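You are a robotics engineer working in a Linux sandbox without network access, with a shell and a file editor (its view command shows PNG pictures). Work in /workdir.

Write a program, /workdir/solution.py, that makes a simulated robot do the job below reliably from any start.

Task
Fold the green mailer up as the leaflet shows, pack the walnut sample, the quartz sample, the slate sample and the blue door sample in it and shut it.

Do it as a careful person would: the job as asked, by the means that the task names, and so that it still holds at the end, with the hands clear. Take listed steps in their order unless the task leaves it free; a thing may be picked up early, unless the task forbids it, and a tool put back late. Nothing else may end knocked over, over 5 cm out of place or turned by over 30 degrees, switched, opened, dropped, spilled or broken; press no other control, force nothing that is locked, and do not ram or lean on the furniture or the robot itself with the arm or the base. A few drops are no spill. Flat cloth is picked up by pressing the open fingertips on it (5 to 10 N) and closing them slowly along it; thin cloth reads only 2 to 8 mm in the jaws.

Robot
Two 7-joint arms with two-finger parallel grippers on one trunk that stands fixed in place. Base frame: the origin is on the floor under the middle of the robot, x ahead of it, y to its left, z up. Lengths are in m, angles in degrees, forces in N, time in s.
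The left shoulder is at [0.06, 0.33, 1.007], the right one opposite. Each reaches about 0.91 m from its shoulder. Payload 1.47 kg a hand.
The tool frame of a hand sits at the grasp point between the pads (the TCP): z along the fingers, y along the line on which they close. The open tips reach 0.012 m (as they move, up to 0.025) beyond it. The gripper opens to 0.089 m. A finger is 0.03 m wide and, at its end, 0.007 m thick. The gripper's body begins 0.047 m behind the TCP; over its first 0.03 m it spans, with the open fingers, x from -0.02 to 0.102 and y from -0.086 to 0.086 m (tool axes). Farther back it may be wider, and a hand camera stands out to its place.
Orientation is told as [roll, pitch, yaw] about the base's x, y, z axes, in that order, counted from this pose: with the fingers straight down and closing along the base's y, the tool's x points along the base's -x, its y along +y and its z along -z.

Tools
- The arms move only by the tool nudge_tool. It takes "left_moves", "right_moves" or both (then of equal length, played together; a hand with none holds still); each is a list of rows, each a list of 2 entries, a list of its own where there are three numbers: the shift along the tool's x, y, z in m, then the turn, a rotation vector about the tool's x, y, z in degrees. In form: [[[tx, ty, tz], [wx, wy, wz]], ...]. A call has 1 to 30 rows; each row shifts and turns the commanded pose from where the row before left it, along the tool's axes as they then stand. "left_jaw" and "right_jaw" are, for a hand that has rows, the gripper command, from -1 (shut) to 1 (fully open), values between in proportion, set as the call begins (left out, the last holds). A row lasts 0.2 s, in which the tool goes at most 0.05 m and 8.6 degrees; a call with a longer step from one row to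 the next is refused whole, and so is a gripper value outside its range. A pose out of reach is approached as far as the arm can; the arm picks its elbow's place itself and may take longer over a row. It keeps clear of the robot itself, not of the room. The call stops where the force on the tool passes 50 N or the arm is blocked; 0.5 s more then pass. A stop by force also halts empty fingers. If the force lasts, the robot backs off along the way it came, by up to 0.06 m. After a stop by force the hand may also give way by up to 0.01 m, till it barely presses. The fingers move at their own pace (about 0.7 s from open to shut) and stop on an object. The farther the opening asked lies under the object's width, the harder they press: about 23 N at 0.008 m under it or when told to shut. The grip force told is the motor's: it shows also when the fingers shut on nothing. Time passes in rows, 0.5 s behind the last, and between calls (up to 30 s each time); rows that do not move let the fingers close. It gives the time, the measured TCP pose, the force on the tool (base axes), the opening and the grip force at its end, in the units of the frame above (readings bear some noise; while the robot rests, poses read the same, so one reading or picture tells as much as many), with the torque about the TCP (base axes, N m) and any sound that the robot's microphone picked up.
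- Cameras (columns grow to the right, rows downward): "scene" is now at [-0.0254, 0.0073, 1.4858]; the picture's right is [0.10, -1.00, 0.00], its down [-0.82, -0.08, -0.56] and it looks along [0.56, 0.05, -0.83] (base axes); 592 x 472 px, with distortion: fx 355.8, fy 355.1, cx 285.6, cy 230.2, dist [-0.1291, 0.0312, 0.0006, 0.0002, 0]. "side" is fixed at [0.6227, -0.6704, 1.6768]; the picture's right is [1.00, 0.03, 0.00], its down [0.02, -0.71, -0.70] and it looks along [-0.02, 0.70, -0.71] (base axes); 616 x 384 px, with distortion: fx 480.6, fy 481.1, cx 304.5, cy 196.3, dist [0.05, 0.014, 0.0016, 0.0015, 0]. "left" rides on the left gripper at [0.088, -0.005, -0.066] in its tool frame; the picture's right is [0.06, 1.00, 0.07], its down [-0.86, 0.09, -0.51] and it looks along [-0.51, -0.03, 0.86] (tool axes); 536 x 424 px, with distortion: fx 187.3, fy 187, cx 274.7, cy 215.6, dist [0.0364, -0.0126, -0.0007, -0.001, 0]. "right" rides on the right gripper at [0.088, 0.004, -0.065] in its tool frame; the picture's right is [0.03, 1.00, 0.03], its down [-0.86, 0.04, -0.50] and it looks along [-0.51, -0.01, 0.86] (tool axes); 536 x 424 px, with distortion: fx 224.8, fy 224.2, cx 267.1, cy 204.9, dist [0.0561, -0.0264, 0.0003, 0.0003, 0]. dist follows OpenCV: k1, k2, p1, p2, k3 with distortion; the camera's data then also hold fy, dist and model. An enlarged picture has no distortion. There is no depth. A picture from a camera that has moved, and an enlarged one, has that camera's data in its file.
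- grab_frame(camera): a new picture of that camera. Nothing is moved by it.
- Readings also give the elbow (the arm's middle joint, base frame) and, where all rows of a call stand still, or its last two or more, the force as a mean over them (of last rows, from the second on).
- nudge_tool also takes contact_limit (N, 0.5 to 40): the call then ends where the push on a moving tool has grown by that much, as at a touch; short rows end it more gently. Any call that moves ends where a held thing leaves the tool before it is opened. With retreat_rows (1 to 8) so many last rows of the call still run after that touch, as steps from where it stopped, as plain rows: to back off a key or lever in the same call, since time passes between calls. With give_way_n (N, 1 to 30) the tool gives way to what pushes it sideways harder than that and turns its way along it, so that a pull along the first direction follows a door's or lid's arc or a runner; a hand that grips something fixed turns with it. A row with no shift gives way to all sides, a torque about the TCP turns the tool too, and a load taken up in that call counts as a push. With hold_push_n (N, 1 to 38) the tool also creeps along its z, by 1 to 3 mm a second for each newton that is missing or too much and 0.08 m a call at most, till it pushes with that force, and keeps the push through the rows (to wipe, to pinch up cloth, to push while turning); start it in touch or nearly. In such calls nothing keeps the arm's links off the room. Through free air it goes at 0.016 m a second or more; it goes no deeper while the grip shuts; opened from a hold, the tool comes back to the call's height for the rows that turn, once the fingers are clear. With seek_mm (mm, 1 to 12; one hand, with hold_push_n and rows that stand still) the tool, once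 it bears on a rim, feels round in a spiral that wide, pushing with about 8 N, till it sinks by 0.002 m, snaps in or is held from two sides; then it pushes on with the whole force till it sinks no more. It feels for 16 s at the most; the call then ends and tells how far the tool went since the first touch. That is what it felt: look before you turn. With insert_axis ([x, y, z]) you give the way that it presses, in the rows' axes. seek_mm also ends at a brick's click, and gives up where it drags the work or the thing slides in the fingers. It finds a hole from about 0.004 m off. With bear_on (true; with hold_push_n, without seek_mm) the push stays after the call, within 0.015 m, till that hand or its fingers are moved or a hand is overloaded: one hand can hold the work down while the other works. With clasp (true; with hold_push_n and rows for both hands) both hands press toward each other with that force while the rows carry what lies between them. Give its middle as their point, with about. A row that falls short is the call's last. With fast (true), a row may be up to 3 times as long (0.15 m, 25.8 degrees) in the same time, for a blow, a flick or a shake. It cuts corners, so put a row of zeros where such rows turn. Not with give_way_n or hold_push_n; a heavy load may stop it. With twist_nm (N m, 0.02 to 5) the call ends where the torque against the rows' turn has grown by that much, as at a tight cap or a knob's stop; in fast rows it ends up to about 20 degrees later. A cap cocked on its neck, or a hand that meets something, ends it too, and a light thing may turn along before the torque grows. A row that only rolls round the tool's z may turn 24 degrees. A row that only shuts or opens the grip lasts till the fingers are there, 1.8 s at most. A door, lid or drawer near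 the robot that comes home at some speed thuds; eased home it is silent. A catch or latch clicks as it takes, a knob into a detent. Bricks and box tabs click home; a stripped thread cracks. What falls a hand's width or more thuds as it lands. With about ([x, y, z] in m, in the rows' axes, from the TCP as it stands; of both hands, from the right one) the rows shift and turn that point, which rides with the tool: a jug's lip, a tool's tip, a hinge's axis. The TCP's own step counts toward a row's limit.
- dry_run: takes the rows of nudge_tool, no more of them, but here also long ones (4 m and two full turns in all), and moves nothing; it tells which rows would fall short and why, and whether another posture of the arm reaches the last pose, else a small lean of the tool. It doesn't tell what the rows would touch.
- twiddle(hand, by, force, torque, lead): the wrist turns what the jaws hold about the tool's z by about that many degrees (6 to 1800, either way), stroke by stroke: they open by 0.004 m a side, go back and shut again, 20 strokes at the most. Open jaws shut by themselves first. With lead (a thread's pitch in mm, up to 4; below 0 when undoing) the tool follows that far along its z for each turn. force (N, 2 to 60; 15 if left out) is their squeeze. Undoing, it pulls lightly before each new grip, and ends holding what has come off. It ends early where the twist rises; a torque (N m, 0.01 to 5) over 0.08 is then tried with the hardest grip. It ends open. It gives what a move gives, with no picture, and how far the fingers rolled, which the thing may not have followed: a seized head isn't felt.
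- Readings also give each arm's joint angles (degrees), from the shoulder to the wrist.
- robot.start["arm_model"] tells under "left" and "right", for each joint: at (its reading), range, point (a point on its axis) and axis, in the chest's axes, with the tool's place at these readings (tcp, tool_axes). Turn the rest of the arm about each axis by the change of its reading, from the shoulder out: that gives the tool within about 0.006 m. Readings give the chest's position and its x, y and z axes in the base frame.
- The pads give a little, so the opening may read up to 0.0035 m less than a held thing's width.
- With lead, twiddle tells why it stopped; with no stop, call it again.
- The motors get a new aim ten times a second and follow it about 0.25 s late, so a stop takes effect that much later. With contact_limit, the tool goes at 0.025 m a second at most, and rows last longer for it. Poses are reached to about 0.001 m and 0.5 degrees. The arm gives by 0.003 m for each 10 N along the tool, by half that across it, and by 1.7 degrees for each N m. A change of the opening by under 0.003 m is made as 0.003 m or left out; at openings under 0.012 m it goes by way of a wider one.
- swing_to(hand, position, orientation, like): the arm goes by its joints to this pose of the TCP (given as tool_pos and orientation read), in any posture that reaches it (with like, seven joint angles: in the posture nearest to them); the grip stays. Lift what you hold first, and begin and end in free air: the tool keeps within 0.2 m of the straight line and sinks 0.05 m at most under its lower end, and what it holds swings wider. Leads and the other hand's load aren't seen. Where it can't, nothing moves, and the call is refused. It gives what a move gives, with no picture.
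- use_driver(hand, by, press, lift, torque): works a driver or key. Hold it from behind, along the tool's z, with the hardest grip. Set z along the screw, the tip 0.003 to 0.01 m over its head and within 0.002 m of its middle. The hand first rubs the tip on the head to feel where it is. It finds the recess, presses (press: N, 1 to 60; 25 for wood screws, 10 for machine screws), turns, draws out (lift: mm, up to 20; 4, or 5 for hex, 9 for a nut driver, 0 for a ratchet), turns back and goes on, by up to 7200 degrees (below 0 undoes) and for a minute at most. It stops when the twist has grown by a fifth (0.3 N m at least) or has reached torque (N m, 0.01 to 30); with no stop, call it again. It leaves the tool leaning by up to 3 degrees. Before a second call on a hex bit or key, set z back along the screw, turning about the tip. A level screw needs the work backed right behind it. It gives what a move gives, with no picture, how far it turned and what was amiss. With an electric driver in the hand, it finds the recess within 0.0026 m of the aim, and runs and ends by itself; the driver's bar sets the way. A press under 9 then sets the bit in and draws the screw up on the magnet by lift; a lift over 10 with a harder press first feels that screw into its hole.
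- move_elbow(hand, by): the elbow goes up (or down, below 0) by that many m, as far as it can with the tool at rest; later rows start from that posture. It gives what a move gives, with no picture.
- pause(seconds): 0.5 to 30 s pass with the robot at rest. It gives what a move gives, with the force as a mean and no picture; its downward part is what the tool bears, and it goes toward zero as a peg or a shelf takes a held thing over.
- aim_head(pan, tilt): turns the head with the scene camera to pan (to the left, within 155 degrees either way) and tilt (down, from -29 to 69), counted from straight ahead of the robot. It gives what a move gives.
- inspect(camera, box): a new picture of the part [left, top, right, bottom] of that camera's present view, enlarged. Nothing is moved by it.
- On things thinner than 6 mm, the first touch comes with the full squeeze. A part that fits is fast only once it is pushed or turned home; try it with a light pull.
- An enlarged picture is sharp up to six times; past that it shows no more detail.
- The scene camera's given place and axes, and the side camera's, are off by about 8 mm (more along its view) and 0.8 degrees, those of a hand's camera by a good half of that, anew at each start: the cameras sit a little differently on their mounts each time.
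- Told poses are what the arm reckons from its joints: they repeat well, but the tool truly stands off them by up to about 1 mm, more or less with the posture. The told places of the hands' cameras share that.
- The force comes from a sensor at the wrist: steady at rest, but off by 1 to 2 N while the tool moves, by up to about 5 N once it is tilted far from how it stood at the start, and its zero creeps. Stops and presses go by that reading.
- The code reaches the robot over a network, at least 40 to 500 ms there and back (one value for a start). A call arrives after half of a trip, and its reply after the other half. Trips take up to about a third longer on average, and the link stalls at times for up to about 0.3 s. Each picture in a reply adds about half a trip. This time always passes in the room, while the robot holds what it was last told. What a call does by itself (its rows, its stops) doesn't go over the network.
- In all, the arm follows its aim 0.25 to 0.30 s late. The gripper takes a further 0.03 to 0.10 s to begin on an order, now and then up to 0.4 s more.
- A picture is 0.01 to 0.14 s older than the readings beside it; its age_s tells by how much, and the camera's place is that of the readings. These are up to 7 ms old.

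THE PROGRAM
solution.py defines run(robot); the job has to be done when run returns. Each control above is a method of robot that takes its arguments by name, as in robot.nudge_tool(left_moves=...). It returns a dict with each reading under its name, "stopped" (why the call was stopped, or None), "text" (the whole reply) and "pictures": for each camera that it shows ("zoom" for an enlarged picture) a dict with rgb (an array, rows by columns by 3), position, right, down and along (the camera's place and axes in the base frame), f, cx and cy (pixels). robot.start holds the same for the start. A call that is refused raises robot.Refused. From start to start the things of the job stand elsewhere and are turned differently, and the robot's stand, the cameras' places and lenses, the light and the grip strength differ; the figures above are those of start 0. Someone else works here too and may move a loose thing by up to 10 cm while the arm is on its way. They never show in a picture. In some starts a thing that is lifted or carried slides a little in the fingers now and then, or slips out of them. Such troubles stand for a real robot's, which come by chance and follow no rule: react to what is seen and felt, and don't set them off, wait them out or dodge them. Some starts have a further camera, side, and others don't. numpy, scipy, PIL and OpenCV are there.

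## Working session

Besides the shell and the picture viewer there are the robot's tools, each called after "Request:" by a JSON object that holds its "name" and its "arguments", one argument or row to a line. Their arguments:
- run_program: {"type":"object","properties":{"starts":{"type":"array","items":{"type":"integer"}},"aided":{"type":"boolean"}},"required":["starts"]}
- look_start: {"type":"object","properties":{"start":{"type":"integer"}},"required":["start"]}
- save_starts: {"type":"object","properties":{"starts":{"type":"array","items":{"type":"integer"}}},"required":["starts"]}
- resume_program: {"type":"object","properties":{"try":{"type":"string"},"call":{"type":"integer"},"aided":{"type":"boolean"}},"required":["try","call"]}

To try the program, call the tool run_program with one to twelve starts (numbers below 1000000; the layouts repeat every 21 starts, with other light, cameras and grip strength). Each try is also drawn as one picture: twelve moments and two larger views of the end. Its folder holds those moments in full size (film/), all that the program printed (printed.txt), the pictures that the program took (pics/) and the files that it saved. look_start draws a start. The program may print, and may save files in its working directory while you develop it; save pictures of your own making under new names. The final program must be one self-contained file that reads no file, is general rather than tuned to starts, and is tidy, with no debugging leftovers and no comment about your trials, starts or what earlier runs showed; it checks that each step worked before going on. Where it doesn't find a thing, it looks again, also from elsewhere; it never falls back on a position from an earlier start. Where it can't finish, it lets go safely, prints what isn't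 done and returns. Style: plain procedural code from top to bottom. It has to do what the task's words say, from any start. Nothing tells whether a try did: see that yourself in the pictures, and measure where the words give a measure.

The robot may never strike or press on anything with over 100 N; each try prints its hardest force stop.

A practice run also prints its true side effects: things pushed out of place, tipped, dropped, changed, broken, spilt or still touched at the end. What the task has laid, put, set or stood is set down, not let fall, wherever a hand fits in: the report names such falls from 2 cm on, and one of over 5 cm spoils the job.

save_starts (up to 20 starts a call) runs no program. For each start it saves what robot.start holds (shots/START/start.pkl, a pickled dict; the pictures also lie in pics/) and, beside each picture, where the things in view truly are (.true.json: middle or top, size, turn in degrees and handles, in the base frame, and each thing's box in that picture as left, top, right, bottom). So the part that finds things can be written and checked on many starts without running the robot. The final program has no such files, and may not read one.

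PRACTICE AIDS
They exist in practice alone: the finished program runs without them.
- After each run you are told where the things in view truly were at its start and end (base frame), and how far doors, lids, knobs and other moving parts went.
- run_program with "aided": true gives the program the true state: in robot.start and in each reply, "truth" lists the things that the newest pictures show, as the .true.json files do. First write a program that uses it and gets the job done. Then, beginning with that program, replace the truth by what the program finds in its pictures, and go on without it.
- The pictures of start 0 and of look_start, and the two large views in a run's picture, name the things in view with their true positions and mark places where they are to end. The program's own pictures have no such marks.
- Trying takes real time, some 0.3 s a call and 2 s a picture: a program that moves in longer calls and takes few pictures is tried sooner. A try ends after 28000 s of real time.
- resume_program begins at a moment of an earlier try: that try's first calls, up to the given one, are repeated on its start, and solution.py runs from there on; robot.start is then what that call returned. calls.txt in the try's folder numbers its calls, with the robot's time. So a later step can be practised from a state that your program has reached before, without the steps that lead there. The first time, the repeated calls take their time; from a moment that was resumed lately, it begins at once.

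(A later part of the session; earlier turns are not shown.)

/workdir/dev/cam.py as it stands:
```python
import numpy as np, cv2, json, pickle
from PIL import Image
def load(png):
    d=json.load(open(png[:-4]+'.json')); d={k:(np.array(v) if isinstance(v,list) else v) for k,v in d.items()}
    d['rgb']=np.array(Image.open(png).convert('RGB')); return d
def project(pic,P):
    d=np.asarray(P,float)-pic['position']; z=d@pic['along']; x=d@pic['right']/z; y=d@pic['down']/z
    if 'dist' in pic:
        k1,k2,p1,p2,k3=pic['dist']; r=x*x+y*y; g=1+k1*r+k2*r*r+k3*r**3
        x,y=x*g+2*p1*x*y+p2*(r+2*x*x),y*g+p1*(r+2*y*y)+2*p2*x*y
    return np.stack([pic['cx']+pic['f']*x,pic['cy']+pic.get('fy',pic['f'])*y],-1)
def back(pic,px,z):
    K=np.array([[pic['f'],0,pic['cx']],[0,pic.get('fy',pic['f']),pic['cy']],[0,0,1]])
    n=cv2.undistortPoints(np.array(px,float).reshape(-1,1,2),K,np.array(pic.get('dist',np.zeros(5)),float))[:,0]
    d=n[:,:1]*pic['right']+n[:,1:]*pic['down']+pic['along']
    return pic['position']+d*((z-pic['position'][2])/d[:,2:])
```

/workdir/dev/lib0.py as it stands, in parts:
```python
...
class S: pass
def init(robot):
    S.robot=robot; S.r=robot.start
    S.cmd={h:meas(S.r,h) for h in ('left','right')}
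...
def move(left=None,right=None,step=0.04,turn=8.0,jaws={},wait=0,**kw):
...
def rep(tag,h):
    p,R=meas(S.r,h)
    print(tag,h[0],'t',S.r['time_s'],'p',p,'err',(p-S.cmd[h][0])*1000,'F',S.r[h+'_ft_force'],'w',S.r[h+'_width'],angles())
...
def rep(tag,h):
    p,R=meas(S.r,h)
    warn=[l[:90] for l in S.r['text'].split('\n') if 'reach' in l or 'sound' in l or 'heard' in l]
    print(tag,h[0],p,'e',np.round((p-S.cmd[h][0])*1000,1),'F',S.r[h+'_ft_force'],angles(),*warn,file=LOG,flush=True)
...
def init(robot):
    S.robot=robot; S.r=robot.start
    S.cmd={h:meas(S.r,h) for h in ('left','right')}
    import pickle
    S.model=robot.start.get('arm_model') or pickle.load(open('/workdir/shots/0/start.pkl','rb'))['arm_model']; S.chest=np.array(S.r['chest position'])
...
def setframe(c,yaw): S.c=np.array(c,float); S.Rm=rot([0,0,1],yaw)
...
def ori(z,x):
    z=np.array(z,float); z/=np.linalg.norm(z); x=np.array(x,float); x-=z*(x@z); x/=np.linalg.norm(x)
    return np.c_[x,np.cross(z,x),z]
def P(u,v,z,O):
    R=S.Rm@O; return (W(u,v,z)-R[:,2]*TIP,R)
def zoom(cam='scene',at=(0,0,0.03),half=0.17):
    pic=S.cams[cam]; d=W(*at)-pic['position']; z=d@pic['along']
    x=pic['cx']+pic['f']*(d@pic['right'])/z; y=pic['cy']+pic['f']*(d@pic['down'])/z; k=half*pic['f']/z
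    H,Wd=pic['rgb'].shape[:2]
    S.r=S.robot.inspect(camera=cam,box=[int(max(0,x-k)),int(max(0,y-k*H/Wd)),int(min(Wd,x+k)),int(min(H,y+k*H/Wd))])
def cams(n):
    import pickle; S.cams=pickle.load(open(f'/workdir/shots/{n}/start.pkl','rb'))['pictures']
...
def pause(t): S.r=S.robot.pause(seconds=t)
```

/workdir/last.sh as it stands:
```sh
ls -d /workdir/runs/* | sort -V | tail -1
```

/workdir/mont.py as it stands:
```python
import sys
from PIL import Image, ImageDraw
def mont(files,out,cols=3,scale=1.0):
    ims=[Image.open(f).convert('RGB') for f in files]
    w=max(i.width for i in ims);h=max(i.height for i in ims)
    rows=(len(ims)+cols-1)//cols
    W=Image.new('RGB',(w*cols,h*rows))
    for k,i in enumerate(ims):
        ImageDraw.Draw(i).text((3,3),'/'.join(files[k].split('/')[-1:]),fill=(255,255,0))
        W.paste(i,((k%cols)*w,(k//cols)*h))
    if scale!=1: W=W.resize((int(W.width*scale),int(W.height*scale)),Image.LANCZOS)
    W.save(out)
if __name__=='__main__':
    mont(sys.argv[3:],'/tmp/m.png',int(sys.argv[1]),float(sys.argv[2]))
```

Request:
{"name": "resume_program", "arguments": {
  "try": "011_start0",
  "call": 16,
  "aided": true
}}

```text
start 0: the program ran to its end; ended at 180 s after 31 calls; force stops 0; side effects: sample mailer is still touched; picture: runs/014_start0/film.png
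truly, at the start (base frame, m): green mailer middle [0.51, 0.157, 0.746], turned -84.0 degrees; walnut sample middle [0.625, 0.413, 0.752], turned -129.0 degrees; green mailer inside top [0.514, 0.157, 0.747], turned -84.0 degrees; quartz sample middle [0.732, -0.159, 0.752], turned -62.0 degrees; slate sample middle [0.794, -0.055, 0.752], turned 124.0 degrees; blue door sample middle [0.599, 0.499, 0.752], turned 50.0 degrees; green mailer left inner wall middle [0.491, 0.347, 0.746], turned to 0.0 degrees (shut 90.0, open 0.0); green mailer left wall top middle [0.494, 0.316, 0.746], turned to -0.0 degrees (shut 90.0, open 0.0); green mailer left outer wall middle [0.497, 0.284, 0.746], turned to -0.0 degrees (shut 90.0, open 0.0); green mailer left back ear middle [0.577, 0.281, 0.746], turned to 0.0 degrees (shut 90.0, open 0.0); green mailer left front ear middle [0.42, 0.266, 0.746], turned to -0.0 degrees (shut 90.0, open 0.0); green mailer left lid wing middle [0.658, 0.28, 0.746], turned to 0.0 degrees (shut 90.0, open 0.0); green mailer back wall middle [0.59, 0.165, 0.746], turned to -0.0 degrees (shut 90.0, open 0.0); green mailer front wall middle [0.43, 0.149, 0.746], turned to -0.0 degrees (shut 90.0, open 0.0); green mailer lid middle [0.669, 0.173, 0.746], turned to -0.0 degrees (shut 90.0, open 0.0)
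truly, at the end (base frame, m): green mailer middle [0.513, 0.152, 0.746], turned -84.0 degrees; walnut sample middle [0.625, 0.413, 0.752], turned -129.0 degrees; green mailer inside top [0.517, 0.153, 0.747], turned -84.0 degrees; quartz sample middle [0.732, -0.159, 0.752], turned -62.0 degrees; slate sample middle [0.794, -0.055, 0.752], turned 124.0 degrees; blue door sample middle [0.599, 0.499, 0.752], turned 50.0 degrees; green mailer front wall middle [0.436, 0.144, 0.759], turned to 27.4 degrees (shut 90.0, open 0.0); green mailer back wall middle [0.593, 0.161, 0.746], turned to 0.0 degrees (shut 90.0, open 0.0); green mailer right front ear middle [0.449, 0.028, 0.758], turned to -0.0 degrees (shut 90.0, open 0.0); green mailer right outer wall middle [0.526, 0.025, 0.746], turned to 0.3 degrees (shut 90.0, open 0.0); green mailer right back ear middle [0.604, 0.044, 0.746], turned to 0.0 degrees (shut 90.0, open 0.0); green mailer right wall top middle [0.529, -0.007, 0.746], turned to -0.0 degrees (shut 90.0, open 0.0); green mailer lid middle [0.672, 0.169, 0.746], turned to -0.0 degrees (shut 90.0, open 0.0); green mailer left outer wall middle [0.5, 0.279, 0.746], turned to 0.3 degrees (shut 90.0, open 0.0); green mailer left back ear middle [0.58, 0.277, 0.746], turned to 0.0 degrees (shut 90.0, open 0.0); green mailer right inner wall middle [0.533, -0.038, 0.746], turned to -0.0 degrees (shut 90.0, open 0.0)
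truly, parts that move: green mailer left inner wall turns from 90 (shut) to 0 (open) degrees: 0 at the start, 0 to 0 on the way, 0 at the end; green mailer left wall top turns from 90 (shut) to 0 (open) degrees: -0 at the start, -0 to -0 on the way, -0 at the end; green mailer left outer wall turns from 90 (shut) to 0 (open) degrees: -0 at the start, -0 to 0.3 on the way, 0.3 at the end; green mailer left back ear turns from 90 (shut) to 0 (open) degrees: 0 at the start, 0 to 0 on the way, 0 at the end; green mailer left front ear turns from 90 (shut) to 0 (open) degrees: -0 at the start, -0 to -0 on the way, 0 at the end; green mailer left lid wing turns from 90 (shut) to 0 (open) degrees: 0 at the start, 0 to 0 on the way, 0 at the end; green mailer back wall turns from 90 (shut) to 0 (open) degrees: -0 at the start, -0 to 1.8 on the way, 0 at the end; green mailer front wall turns from 90 (shut) to 0 (open) degrees: -0 at the start, -0 to 58.6 on the way, 27.4 at the end
```

```bash
cd /workdir && D=$(bash last.sh); cat $D/log.txt| grep -v -e chest -e width -e grasp -e moment -e head; python3 mont.py 3 0.8 $D/pics/*zoom.png
```

```text
arc 0 r [  50.9 -107.1  -20.8] e [ 0.8 -0.1  0.2] F [-0.  -0.1  0.1] F=0.7 |[0.512, 0.154, 0.746] -84 0
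arc 4 r [  50.7 -107.8  -17.1] e [ 0.6 -1.   0. ] F [ 0.3 -2.7 -1.3] F=3.4 |[0.512, 0.154, 0.746] -84 0
arc 8 r [  50.7 -107.7  -13.7] e [ 0.6 -1.3 -0.5] F [ 0.4 -2.8 -2.7] F=6.9 |[0.512, 0.154, 0.746] -84 0
arc 12 r [  51.  -106.8  -10.2] e [ 0.9 -1.1 -0.8] F [ 0.7 -3.5 -3. ] F=10.3 |[0.512, 0.154, 0.746] -84 0
arc 16 r [  51.1 -106.2   -6.8] e [ 1.  -1.4 -1.2] F [ 1.5 -4.8 -3.3] F=12.7 |[0.512, 0.154, 0.746] -84 0
arc 22 r [  51.4 -104.9   -1. ] e [ 1.2 -2.  -1. ] F [ 1.5 -5.7 -3.7] B=1.8 F=14.5 |[0.513, 0.153, 0.747] -84 2
arc 30 r [  51.7 -102.3    6.1] e [ 1.6 -2.8 -0.9] F [ 1.9 -6.4 -2.9] B=1.8 F=21.8 |[0.514, 0.153, 0.747] -84 2
arc 45 r [ 51.2 -91.6  18.7] e [ 1.1 -1.1  0.1] F [ 1.8 -5.2 -1.9] F=42.6 |[0.514, 0.153, 0.746] -84 0
arc 60 r [ 50.6 -80.2  27.7] e [ 0.5 -1.3  0.2] F [ 0.6 -5.1 -1.5] F=58.5 |[0.514, 0.153, 0.746] -84 0
  rel r [  50.  -125.7   30.7] e [-0.1 -0.5  0.8] F [-0.2 -0.1 -0.5] F=27.4 |[0.514, 0.153, 0.746] -84 0
fold 90 r [ 50.7 -60.5  41.7] e [ 0.6 -0.4  0.3] F [ 0.1 -0.5 -0.2] F=27.4 |[0.514, 0.153, 0.746] -84 0
  rel r [  50.  -111.    30.5] e [-0.1 -0.9  0.6] F [ 0.1 -0.3 -0.2] F=27.4 |[0.514, 0.153, 0.746] -84 0
  5s l [43.2 12.5 10.7] e [ 0.8  1.4 -0.2] F [-3.3  2.5 13.5] F=27.4 |[0.514, 0.153, 0.746] -84 0
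  25s l [43.4 12.4 10.7] e [ 1.   1.3 -0.2] F [-2.9  2.5 13.6] F=27.4 |[0.513, 0.153, 0.746] -84 0
fold 20s r [ 50.9 -60.7  41.8] e [ 0.8 -0.6  0.4] F [ 0.1  0.3 -0.1] F=27.4 |[0.513, 0.153, 0.746] -84 0
  rel r [  50.7 -111.1   30.6] e [ 0.6 -0.9  0.7] F [ 0.2  0.2 -0.5] F=27.4 |[0.513, 0.153, 0.746] -84 0
  5s l [43.6 12.3 10.8] e [ 1.3  1.3 -0.1] F [-2.9  2.1 13.4] F=27.4 |[0.513, 0.153, 0.746] -84 0
fold 110 r [ 51.1 -47.9  40.2] e [ 1.  -1.5  0.7] F [ 0.1 -0.1 -0.1] F=27.4 |[0.513, 0.153, 0.746] -84 0
  rel r [  50.7 -111.4   30.6] e [ 0.6 -1.3  0.7] F [ 0.3  0.1 -0.3] F=27.4 |[0.513, 0.153, 0.746] -84 0
  5s l [43.7 12.2 10.8] e [ 1.3  1.2 -0.1] F [-2.5  2.3 14.9] F=27.4 |[0.513, 0.153, 0.746] -84 0
fold 130 r [ 50.3 -36.3  33.1] e [ 0.3 -2.3  0. ] F [-0.1 -0.1  0. ] F=27.4 |[0.513, 0.153, 0.746] -84 0
  rel r [  50.6 -111.9   30.4] e [ 0.5 -1.8  0.5] F [-0.2 -0.2  0.1] F=27.4 |[0.513, 0.153, 0.746] -84 0
  5s l [43.8 12.2 10.8] e [ 1.4  1.2 -0.1] F [-2.3  2.1 15. ] F=27.4 |[0.513, 0.153, 0.746] -84 0
fold 150 r [ 50.5 -27.3  22.7] e [ 0.4 -2.6 -0. ] F [ 0.4  0.4 -0.4] F=27.4 |[0.513, 0.153, 0.746] -84 0
  rel r [  50.4 -112.2   30.4] e [ 0.3 -2.1  0.5] F [0.  0.1 0.2] F=27.4 |[0.513, 0.153, 0.746] -84 0
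  5s l [43.9 12.1 10.8] e [ 1.5  1.1 -0.1] F [-2.2  2.  15.3] F=27.4 |[0.513, 0.152, 0.746] -84 0
  35s l [44.1 12.  10.8] e [ 1.7  0.9 -0.1] F [-2.   1.7 15.2] F=27.4 |[0.513, 0.152, 0.746] -84 0
```

```bash
cd /workdir && sed -n 25,30p runs/014_start0/calls.txt | tr '\n' ';'; cat > dev/e3.py <<'E'
def run(robot):
    init(robot); cams(0)
    setframe([0.5135,0.153,0.7438],-84.2)
    OR=ori([0,0.6,-1],[1,0,0]); 
    move(right=[P(0.05,-0.135,0.03,OR),P(0.05,-0.135,0.012,OR),P(0.05,-0.105,0.012,OR),P(0.05,-0.085,0.025,OR),P(0.05,-0.07,0.033,OR)],step=0.01,wait=2); rep('a','right')
    def face(a,r=0.042):
        t=np.radians(a); O=OR if a<100 else ori([0,0.1,-1],[1,0,0])
        return P(0.05,-0.0515-r*np.cos(t)-0.006-0.0015*np.sin(t),0.0015+r*np.sin(t)-0.0015*np.cos(t),O)
    for a in (75,90,105,120,135,150,165,178):
        move(right=[face(b) for b in list(range(75,a,15))+[a]],wait=3,step=0.01); rep('fold %d'%a,'right')
        if a==135: zoom('side')
        move(right=[face(b) for b in range(a,74,-15)]+[P(0.05,-0.085,0.025,OR),P(0.05,-0.105,0.012,OR)],wait=2,step=0.015); rep('  rel','right')
    pause(30); rep('  35s','left')
    zoom('side')
E
cat dev/lib0.py dev/e3.py > solution.py
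```

```text
25 47.3 s nudge_tool;26 47.5 s inspect;27 49.4 s nudge_tool;28 52.2 s nudge_tool;29 54.4 s nudge_tool;30 60.1 s pause;
```

Request:
{"name": "resume_program", "arguments": {
  "try": "014_start0",
  "call": 27,
  "aided": true
}}

```text
start 0: the program ran to its end; ended at 143 s after 20 calls; force stops 0; side effects: sample mailer is still touched; picture: runs/015_start0/film.png
truly, at the start (base frame, m): green mailer middle [0.51, 0.157, 0.746], turned -84.0 degrees; walnut sample middle [0.625, 0.413, 0.752], turned -129.0 degrees; green mailer inside top [0.514, 0.157, 0.747], turned -84.0 degrees; quartz sample middle [0.732, -0.159, 0.752], turned -62.0 degrees; slate sample middle [0.794, -0.055, 0.752], turned 124.0 degrees; blue door sample middle [0.599, 0.499, 0.752], turned 50.0 degrees; green mailer left inner wall middle [0.491, 0.347, 0.746], turned to 0.0 degrees (shut 90.0, open 0.0); green mailer left wall top middle [0.494, 0.316, 0.746], turned to -0.0 degrees (shut 90.0, open 0.0); green mailer left outer wall middle [0.497, 0.284, 0.746], turned to -0.0 degrees (shut 90.0, open 0.0); green mailer left back ear middle [0.577, 0.281, 0.746], turned to 0.0 degrees (shut 90.0, open 0.0); green mailer left front ear middle [0.42, 0.266, 0.746], turned to -0.0 degrees (shut 90.0, open 0.0); green mailer left lid wing middle [0.658, 0.28, 0.746], turned to 0.0 degrees (shut 90.0, open 0.0); green mailer back wall middle [0.59, 0.165, 0.746], turned to -0.0 degrees (shut 90.0, open 0.0); green mailer front wall middle [0.43, 0.149, 0.746], turned to -0.0 degrees (shut 90.0, open 0.0); green mailer lid middle [0.669, 0.173, 0.746], turned to -0.0 degrees (shut 90.0, open 0.0)
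truly, at the end (base frame, m): green mailer middle [0.514, 0.152, 0.746], turned -84.0 degrees; walnut sample middle [0.625, 0.413, 0.752], turned -129.0 degrees; green mailer inside top [0.518, 0.153, 0.747], turned -84.0 degrees; quartz sample middle [0.732, -0.159, 0.752], turned -62.0 degrees; slate sample middle [0.794, -0.055, 0.752], turned 124.0 degrees; blue door sample middle [0.599, 0.499, 0.752], turned 50.0 degrees; green mailer front wall middle [0.461, 0.147, 0.774], turned to 86.8 degrees (shut 90.0, open 0.0); green mailer back wall middle [0.594, 0.161, 0.746], turned to 0.0 degrees (shut 90.0, open 0.0); green mailer right front ear middle [0.465, 0.031, 0.773], turned to -20.4 degrees (shut 90.0, open 0.0); green mailer right outer wall middle [0.527, 0.026, 0.746], turned to 0.1 degrees (shut 90.0, open 0.0); green mailer right back ear middle [0.604, 0.044, 0.746], turned to 0.0 degrees (shut 90.0, open 0.0); green mailer right wall top middle [0.53, -0.007, 0.746], turned to -0.0 degrees (shut 90.0, open 0.0); green mailer lid middle [0.672, 0.169, 0.746], turned to -0.0 degrees (shut 90.0, open 0.0); green mailer left outer wall middle [0.5, 0.279, 0.746], turned to 0.1 degrees (shut 90.0, open 0.0); green mailer left back ear middle [0.58, 0.277, 0.746], turned to 0.0 degrees (shut 90.0, open 0.0); green mailer right inner wall middle [0.534, -0.038, 0.746], turned to -0.0 degrees (shut 90.0, open 0.0)
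truly, parts that move: green mailer left inner wall turns from 90 (shut) to 0 (open) degrees: 0 at the start, 0 to 0 on the way, 0 at the end; green mailer left wall top turns from 90 (shut) to 0 (open) degrees: -0 at the start, -0 to -0 on the way, -0 at the end; green mailer left outer wall turns from 90 (shut) to 0 (open) degrees: -0 at the start, -0 to 0.3 on the way, 0.1 at the end; green mailer left back ear turns from 90 (shut) to 0 (open) degrees: 0 at the start, 0 to 0 on the way, 0 at the end; green mailer left front ear turns from 90 (shut) to 0 (open) degrees: -0 at the start, -45.7 to -0 on the way, -45.7 at the end; green mailer left lid wing turns from 90 (shut) to 0 (open) degrees: 0 at the start, 0 to 0 on the way, 0 at the end; green mailer back wall turns from 90 (shut) to 0 (open) degrees: -0 at the start, -0 to 1.8 on the way, 0 at the end; green mailer front wall turns from 90 (shut) to 0 (open) degrees: -0 at the start, -0 to 151.4 on the way, 86.8 at the end
```

```bash
cd /workdir && D=$(bash last.sh); cat $D/log.txt| grep -v -e chest -e width -e grasp -e moment -e head; python3 mont.py 2 0.8 $D/pics/*zoom.png
```

```text
a r [ 50.2 -72.2  31.1] e [ 0.2 -2.1 -1.8] F [ 0.4 -4.7 -1.8] F=73.3 |[0.514, 0.153, 0.746] -84 0
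fold 75 r [ 50.7 -72.   39.5] e [ 0.6 -2.1 -2.1] F [-0.2 -3.1 -3.3] B=0.6 F=75.2 |[0.514, 0.153, 0.746] -84 1
  rel r [  51.  -105.2   12.1] e [ 1.  -0.2  0.1] F [ 0.4 -0.3 -0.3] F=39 |[0.514, 0.153, 0.746] -84 0
fold 90 r [ 50.8 -59.4  44.1] e [ 0.8 -0.4  0.6] F [-0.1 -3.9 -1.5] F=89.9 |[0.514, 0.153, 0.746] -84 0
  rel r [  50.9 -104.6   12.5] e [0.9 0.4 0.5] F [ 0.4 -0.  -0.1] F=45.6 |[0.514, 0.153, 0.746] -84 0
fold 105 r [ 50.  -48.1  43.6] e [-0.   0.   1.2] F [ 0.5 -3.1  0.2] F=108 |[0.514, 0.153, 0.746] -84 0
  rel r [  50.6 -104.6   13.3] e [0.5 0.3 1.3] F [-0.  -0.4 -0.3] F=55.9 |[0.514, 0.153, 0.746] -84 0
fold 120 r [ 50. -39.  40.] e [-0.  -1.3  1.4] F [-0.3 -3.4  0.1] F=118.3 |[0.514, 0.153, 0.746] -84 0
  rel r [  51.3 -105.3   13.3] e [ 1.2 -0.3  1.3] F [-0.2  0.  -0.3] F=62.9 |[0.514, 0.153, 0.746] -84 0
fold 135 r [ 50.4 -29.3  34.1] e [ 0.2 -0.5  1.9] F [ 0.5 -2.6  1.5] F=130.3 |[0.514, 0.153, 0.746] -84 0
  rel r [  50.8 -105.3   13.8] e [ 0.7 -0.3  1.8] F [-0.3 -0.3 -0.3] F=70.9 |[0.514, 0.153, 0.746] -84 0
fold 150 r [ 50.8 -23.2  28.6] e [ 0.8 -1.4  4.8] F [ 2.8 -6.   6.1] F=140.2 Lfe=-10.8 Rfe=-10.8 |[0.514, 0.153, 0.746] -84 0
  rel r [  51.2 -105.4   13.7] e [ 1.2 -0.5  1.7] F [-0.  -0.3 -0.1] F=77.3 Rfe=-0.7 |[0.514, 0.153, 0.746] -84 0
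fold 165 r [ 49.9 -18.8  23.5] e [-0.2 -1.6  9.7] F [ 5.5 -8.8 14.3] F=148.5 Lfe=-32 Rfe=-32 |[0.514, 0.153, 0.746] -84 0
  rel r [  51.3 -104.8   14. ] e [1.2 0.1 2. ] F [ 0.2 -0.1 -0.1] F=83.1 Rfe=-16.2 |[0.514, 0.153, 0.746] -84 0
fold 178 r [ 50.4 -17.8  21.3] e [ 0.4 -2.2 16.9] F [ 10.6 -17.2  27.6] F=151.4 Lfe=-45.7 Rfe=-45.7 |[0.514, 0.153, 0.746] -84 0
  rel r [  50.7 -105.    13.8] e [ 0.7 -0.   1.8] F [-0.1 -0.1 -0.1] F=86.8 Rfe=-20.4 |[0.514, 0.153, 0.746] -84 0
  35s l [42.9 10.7 10.7] e [ 0.9 -0.4 -0.2] F [-2.4  2.1 15.3] F=86.8 Rfe=-20.4 |[0.514, 0.152, 0.746] -84 0
```

View /tmp/m.png

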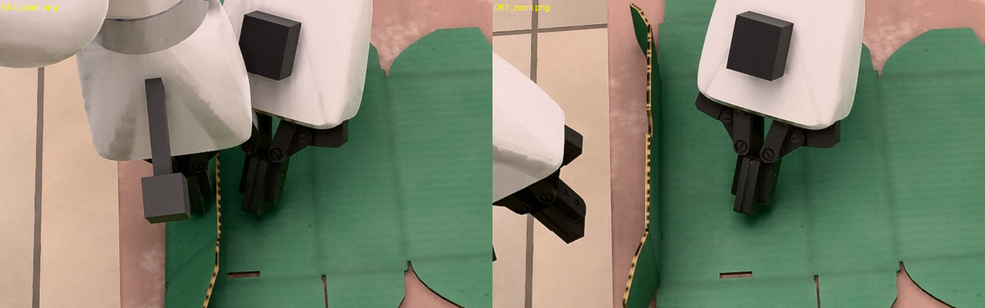

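```bash
cd /workdir
cat > dev/e3.py <<'E'
def run(robot):
    init(robot); cams(0)
    setframe([0.5135,0.153,0.7438],-84.2)
    OR=ori([0,0.6,-1],[1,0,0]); 
    move(right=[P(0.05,-0.135,0.03,OR),P(0.05,-0.135,0.012,OR),P(0.05,-0.105,0.012,OR),P(0.05,-0.085,0.025,OR),P(0.05,-0.07,0.033,OR)],step=0.01,wait=2); rep('a','right')
    def face(a,r=0.042):
        t=np.radians(a); O=OR if a<100 else ori([0,0.1,-1],[1,0,0])
        return P(0.05,-0.0515-r*np.cos(t)-0.006-0.0015*np.sin(t),0.0015+r*np.sin(t)-0.0015*np.cos(t),O)
    for a,t in ((135,0),(135,0),(135,0),(135,30),(135,0)):
        move(right=[face(b) for b in list(range(75,a,15))+[a]],wait=3,step=0.01); rep('fold %d'%a,'right')
        if t: pause(t); rep('held','right')
        move(right=[face(b) for b in range(a,74,-15)]+[P(0.05,-0.085,0.025,OR)],wait=2,step=0.015); rep('  rel','right')
    O=ori([0,0.3,-1],[1,0,0])
    T=ori([0,0,-1],[1,0,0])
    def Q(u,n,r): 
        t=np.radians(73); return P(u,-0.0515-r*np.cos(t)+n*np.sin(t),0.0015+r*np.sin(t)+n*np.cos(t),O)
    move(right=[Q(0.05,-0.03,0.03),Q(0.135,-0.03,0.03)],step=0.01)
    move(right=[Q(0.135,-0.012,0.03),Q(0.132,0.0,0.03),Q(0.125,0.015,0.03),Q(0.112,0.025,0.03)],step=0.004,wait=2); rep('ear','right')
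    move(right=Q(0.15,0.025,0.03),step=0.01,wait=2); rep(' rel','right')
    move(right=Q(0.17,-0.018,0.015),step=0.01,jaws={'right':1},wait=3)
    move(right=Q(0.095,-0.018,0.015),step=0.005,wait=2); rep('ear','right')
    move(right=Q(0.085,-0.008,0.022),step=0.002,jaws={'right':0.1},wait=2); rep('ear','right'); zoom('side',(0.06,-0.03,0.03),0.12)
    for j,u in ((-0.3,0.08),(-0.5,0.075),(-0.65,0.075),(-0.75,0.075),(-0.85,0.075)):
        move(right=Q(u,0.002,0.026),step=0.002,jaws={'right':j},wait=4); rep('ear w %g %g'%(S.r['right_width'],S.r['right_grasp_force']),'right')
    zoom('side',(0.06,-0.03,0.03),0.12)
    move(right=[Q(0.075,0.002,0.026),Q(0.075,0,0.075)],step=0.005,jaws={'right':0},wait=4); rep(' rel','right')
    zoom('side',(0.06,-0.03,0.03),0.12)
    move(right=[Q(0.045,0.0,0.075),Q(0.045,0.0,0.04)],step=0.01,jaws={'right':-0.5},wait=2)
    for v in (-0.08,-0.09,-0.10):
        z=0.0015+np.sqrt(0.048**2-(v+0.011+0.0515)**2)
        move(right=[P(0.045,v,z,O)],step=0.004,wait=2); rep('back','right')
        move(right=[Q(0.045,0.0,0.04)],step=0.004,wait=2); rep(' rel','right')
E
cat dev/lib0.py dev/e3.py > solution.py
```

```text
(no output)
```

Request:
{"name": "resume_program", "arguments": {
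  "try": "014_start0",
  "call": 27,
  "aided": true
}}

```text
start 0: the program ran to its end; ended at 173 s after 34 calls; force stops 0; side effects: sample mailer is still touched; sample mailer front is still touched; picture: runs/016_start0/film.png
truly, at the start (base frame, m): green mailer middle [0.51, 0.157, 0.746], turned -84.0 degrees; walnut sample middle [0.625, 0.413, 0.752], turned -129.0 degrees; green mailer inside top [0.514, 0.157, 0.747], turned -84.0 degrees; quartz sample middle [0.732, -0.159, 0.752], turned -62.0 degrees; slate sample middle [0.794, -0.055, 0.752], turned 124.0 degrees; blue door sample middle [0.599, 0.499, 0.752], turned 50.0 degrees; green mailer left inner wall middle [0.491, 0.347, 0.746], turned to 0.0 degrees (shut 90.0, open 0.0); green mailer left wall top middle [0.494, 0.316, 0.746], turned to -0.0 degrees (shut 90.0, open 0.0); green mailer left outer wall middle [0.497, 0.284, 0.746], turned to -0.0 degrees (shut 90.0, open 0.0); green mailer left back ear middle [0.577, 0.281, 0.746], turned to 0.0 degrees (shut 90.0, open 0.0); green mailer left front ear middle [0.42, 0.266, 0.746], turned to -0.0 degrees (shut 90.0, open 0.0); green mailer left lid wing middle [0.658, 0.28, 0.746], turned to 0.0 degrees (shut 90.0, open 0.0); green mailer back wall middle [0.59, 0.165, 0.746], turned to -0.0 degrees (shut 90.0, open 0.0); green mailer front wall middle [0.43, 0.149, 0.746], turned to -0.0 degrees (shut 90.0, open 0.0); green mailer lid middle [0.669, 0.173, 0.746], turned to -0.0 degrees (shut 90.0, open 0.0)
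truly, at the end (base frame, m): green mailer middle [0.514, 0.152, 0.746], turned -82.0 degrees; walnut sample middle [0.625, 0.413, 0.752], turned -129.0 degrees; green mailer inside top [0.517, 0.152, 0.747], turned -82.0 degrees; quartz sample middle [0.732, -0.159, 0.752], turned -62.0 degrees; slate sample middle [0.794, -0.055, 0.752], turned 124.0 degrees; blue door sample middle [0.599, 0.499, 0.752], turned 50.0 degrees; green mailer front wall middle [0.449, 0.142, 0.771], turned to 61.1 degrees (shut 90.0, open 0.0); green mailer back wall middle [0.593, 0.163, 0.746], turned to 0.0 degrees (shut 90.0, open 0.0); green mailer right front ear middle [0.467, 0.027, 0.771], turned to 4.1 degrees (shut 90.0, open 0.0); green mailer right outer wall middle [0.531, 0.025, 0.746], turned to 0.0 degrees (shut 90.0, open 0.0); green mailer right back ear middle [0.608, 0.046, 0.746], turned to 0.0 degrees (shut 90.0, open 0.0); green mailer right wall top middle [0.536, -0.007, 0.746], turned to 1.2 degrees (shut 90.0, open 0.0); green mailer lid middle [0.671, 0.174, 0.746], turned to -0.0 degrees (shut 90.0, open 0.0); green mailer left outer wall middle [0.496, 0.278, 0.746], turned to 0.5 degrees (shut 90.0, open 0.0); green mailer left front ear middle [0.433, 0.259, 0.77], turned to 0.0 degrees (shut 90.0, open 0.0); green mailer left back ear middle [0.576, 0.279, 0.746], turned to 0.8 degrees (shut 90.0, open 0.0)
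truly, parts that move: green mailer left inner wall turns from 90 (shut) to 0 (open) degrees: 0 at the start, 0 to 0 on the way, 0 at the end; green mailer left wall top turns from 90 (shut) to 0 (open) degrees: -0 at the start, -0 to -0 on the way, -0 at the end; green mailer left outer wall turns from 90 (shut) to 0 (open) degrees: -0 at the start, -0 to 0.9 on the way, 0.5 at the end; green mailer left back ear turns from 90 (shut) to 0 (open) degrees: 0 at the start, 0 to 0.9 on the way, 0.8 at the end; green mailer left front ear turns from 90 (shut) to 0 (open) degrees: -0 at the start, -0 to -0 on the way, 0 at the end; green mailer left lid wing turns from 90 (shut) to 0 (open) degrees: 0 at the start, 0 to 0 on the way, 0 at the end; green mailer back wall turns from 90 (shut) to 0 (open) degrees: -0 at the start, -0 to 0.1 on the way, 0 at the end; green mailer front wall turns from 90 (shut) to 0 (open) degrees: -0 at the start, -0 to 131.1 on the way, 61.1 at the end
```

```bash
cd /workdir && D=$(bash last.sh); cat $D/log.txt| grep -v -e chest -e moment -e head; python3 mont.py 3 0.8 $D/pics/*zoom.png
```

```text
a r [ 50.2 -72.2  31.1] e [ 0.2 -2.1 -1.8] F [ 0.4 -4.7 -1.8] F=73.3 |[0.514, 0.153, 0.746] -84 0
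fold 135 r [ 49.9 -30.8  32.2] e [-0.2 -2.  -0. ] F [ 0.7 -4.   0.5] F=130.6 |[0.514, 0.153, 0.746] -84 0
  rel r [ 50.8 -85.   25.2] e [ 0.9 -0.   0.2] F [-0.  -0.2 -0.1] F=68.5 |[0.514, 0.153, 0.746] -84 0
fold 135 r [ 50.1 -29.6  33. ] e [ 0.  -0.8  0.8] F [ 0.4 -3.2  1.8] F=131.1 |[0.514, 0.153, 0.746] -84 0
  rel r [ 51.  -84.9  25. ] e [ 0.9  0.2 -0. ] F [-0.  -0.2 -0.4] F=72.7 |[0.514, 0.153, 0.746] -84 0
fold 135 r [ 50.7 -29.4  33.3] e [ 0.5 -0.7  1.1] F [ 0.  -1.9  2. ] F=131 |[0.514, 0.153, 0.746] -84 0
  rel r [ 51.1 -85.4  25.6] e [ 1.1 -0.5  0.6] F [-0.2 -0.3 -0.3] F=74.8 |[0.514, 0.153, 0.746] -84 0
fold 135 r [ 50.4 -29.9  33.3] e [ 0.3 -1.1  1.1] F [ 1.  -2.6  1.4] F=130.5 |[0.514, 0.153, 0.746] -84 0
held r [ 50.5 -29.9  33.2] e [ 0.4 -1.2  1. ] F [ 0.8 -2.4  1.4] F=130.6 |[0.514, 0.153, 0.746] -84 0
  rel r [ 50.5 -85.7  25.4] e [ 0.4 -0.8  0.3] F [-0.  -0.2 -0.2] F=77.3 |[0.514, 0.153, 0.746] -84 0
fold 135 r [ 50.5 -30.5  33.5] e [ 0.4 -1.7  1.3] F [-0.1 -1.7  1.3] F=130 |[0.514, 0.153, 0.746] -84 0
  rel r [ 50.9 -85.9  25.4] e [ 0.9 -0.9  0.4] F [-0.1  0.1 -0.3] F=77.3 |[0.514, 0.153, 0.746] -84 0
ear r [118.3 -39.3  36.3] e [ 5.9 -2.9 -1.2] F [ 9.1 -7.7  1.5] F=107.9 Lout=0.9 Rfe=18.1 Rout=-4 Rtop=3.2 |[0.515, 0.155, 0.747] -84 1
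 rel r [149.8 -37.2  38.6] e [-0.3 -1.   1. ] F [ 0.2 -0.9  0.3] F=96.9 Lout=0.7 Rfe=16.9 Rtop=1.3 |[0.515, 0.153, 0.746] -83 0
ear r [ 95.5 -73.7  11.5] e [ 0.4 -0.7  0.9] F [ 0.   0.2 -0.4] F=77.3 Lbe=0.8 Lout=0.6 Rfe=4.6 Rtop=1.3 |[0.515, 0.152, 0.746] -82 0
ear r [ 85.4 -67.1  21.3] e [ 0.3 -1.7  1. ] F [ 0.4  0.1 -0.3] F=72.4 Lbe=0.8 Lout=0.6 Rfe=4.1 Rtop=1.3 |[0.515, 0.152, 0.746] -82 0
ear w 0.0308 0 r [ 80.6 -58.6  27.7] e [ 0.6 -1.5  0.7] F [0.1 0.1 0. ] F=72.4 Lbe=0.8 Lout=0.6 Rfe=4.1 Rtop=1.3 |[0.515, 0.152, 0.746] -82 0
ear w 0.0221 0 r [ 75.2 -58.8  28.2] e [ 0.1 -1.7  1.2] F [ 0.3  0.2 -0.4] F=72.4 Lbe=0.8 Lout=0.6 Rfe=4.1 Rtop=1.3 |[0.515, 0.152, 0.746] -82 0
ear w 0.0161 0 r [ 75.2 -58.1  28.3] e [ 0.2 -1.   1.3] F [-0.1  0.2 -0.1] F=72.4 Lbe=0.8 Lout=0.6 Rfe=4.1 Rtop=1.3 |[0.515, 0.152, 0.746] -82 0
ear w 0.0108 0 r [ 75.2 -58.2  28.4] e [ 0.2 -1.1  1.4] F [-0.2  0.1  0. ] F=72.4 Lbe=0.8 Lout=0.6 Rfe=4.1 Rtop=1.3 |[0.515, 0.152, 0.746] -82 0
ear w 0.006 0.5 r [ 75.2 -58.1  27.5] e [ 0.1 -1.   0.5] F [-0.4  0.3  0.4] F=68.9 Lbe=0.8 Lout=0.6 Rfe=4.1 Rtop=1.3 |[0.515, 0.152, 0.746] -82 0
 rel r [ 75.5 -74.2  73.8] e [ 0.5 -0.9  0.5] F [-0.1  0.  -0.1] F=68.9 Lbe=0.8 Lout=0.6 Rfe=4.1 Rtop=1.3 |[0.515, 0.152, 0.746] -82 0
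back r [ 45.7 -80.9  47.2] e [ 0.6 -1.   0.9] F [0.2 0.6 0.3] F=63.8 Lbe=0.8 Lout=0.6 Rfe=4.1 Rtop=1.3 |[0.515, 0.152, 0.746] -82 0
 rel r [ 45.4 -64.3  40.5] e [ 0.3 -1.2  0.7] F [ 0.2  0.1 -0.2] F=63.7 Lbe=0.8 Lout=0.6 Rfe=4.1 Rtop=1.3 |[0.515, 0.152, 0.746] -82 0
back r [ 45.3 -90.3  41.5] e [ 0.3 -0.4  0.6] F [-0.1  1.   0.3] F=52.6 Lbe=0.8 Lout=0.6 Rfe=4.1 Rtop=1.3 |[0.515, 0.152, 0.746] -82 0
 rel r [ 44.8 -64.4  41.1] e [-0.3 -1.3  1.3] F [-0.2  0.4 -0.2] F=61.9 Lbe=0.8 Lout=0.6 Rfe=4.1 Rtop=1.3 |[0.515, 0.152, 0.746] -82 0
back r [  45.6 -101.3   32.7] e [ 0.6 -1.4  1.2] F [-0.5  1.1  0.3] F=38.8 Lbe=0.8 Lout=0.5 Rfe=4.1 Rtop=1.2 |[0.514, 0.152, 0.746] -82 0
 rel r [ 45.  -64.3  40.6] e [-0.1 -1.3  0.8] F [0.1 0.3 0. ] F=61.1 Lbe=0.8 Lout=0.5 Rfe=4.1 Rtop=1.2 |[0.514, 0.152, 0.746] -82 0
```

View /tmp/m.png

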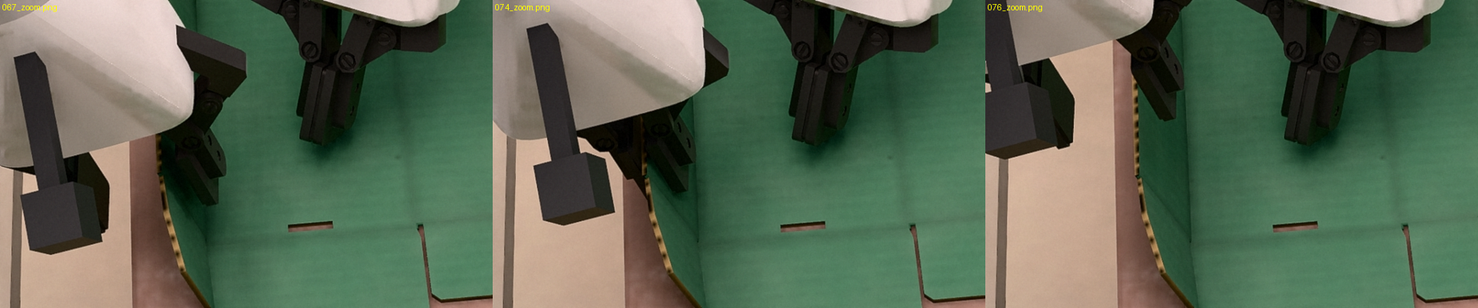

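```bash
cd /workdir
cat > dev/survey.py <<'E'
from cam import *
W=Image.new('RGB',(4*500,6*225))
for s in range(21):
    p=load(f'../shots/{s}/pics/000_scene.png')
    z=[t for t in json.load(open(f'../shots/{s}/pics/000_scene.true.json'))['things'] if t['name']=='green mailer'][0]['foot_top_z'][0]
    X,Y=np.meshgrid(1.15-np.arange(225)*0.004,1.0-np.arange(500)*0.004,indexing='ij')
    q=project(p,np.stack([X,Y,X*0+z],-1)).astype(np.float32)
    im=cv2.remap(p['rgb'],q[...,0],q[...,1],cv2.INTER_LINEAR)
    for x in (0.4,0.8): im[int((1.15-x)/0.004),::3]=(255,255,0)
    for y in (-0.5,0,0.5): im[::3,int((1-y)/0.004)]=(255,255,0)
    cv2.putText(im,str(s),(5,20),0,0.7,(255,0,0),2)
    W.paste(Image.fromarray(im),((s%4)*500,(s//4)*225))
W.save('/tmp/m.png')
E
cd dev; python3 survey.py
```

```text
(no output)
```

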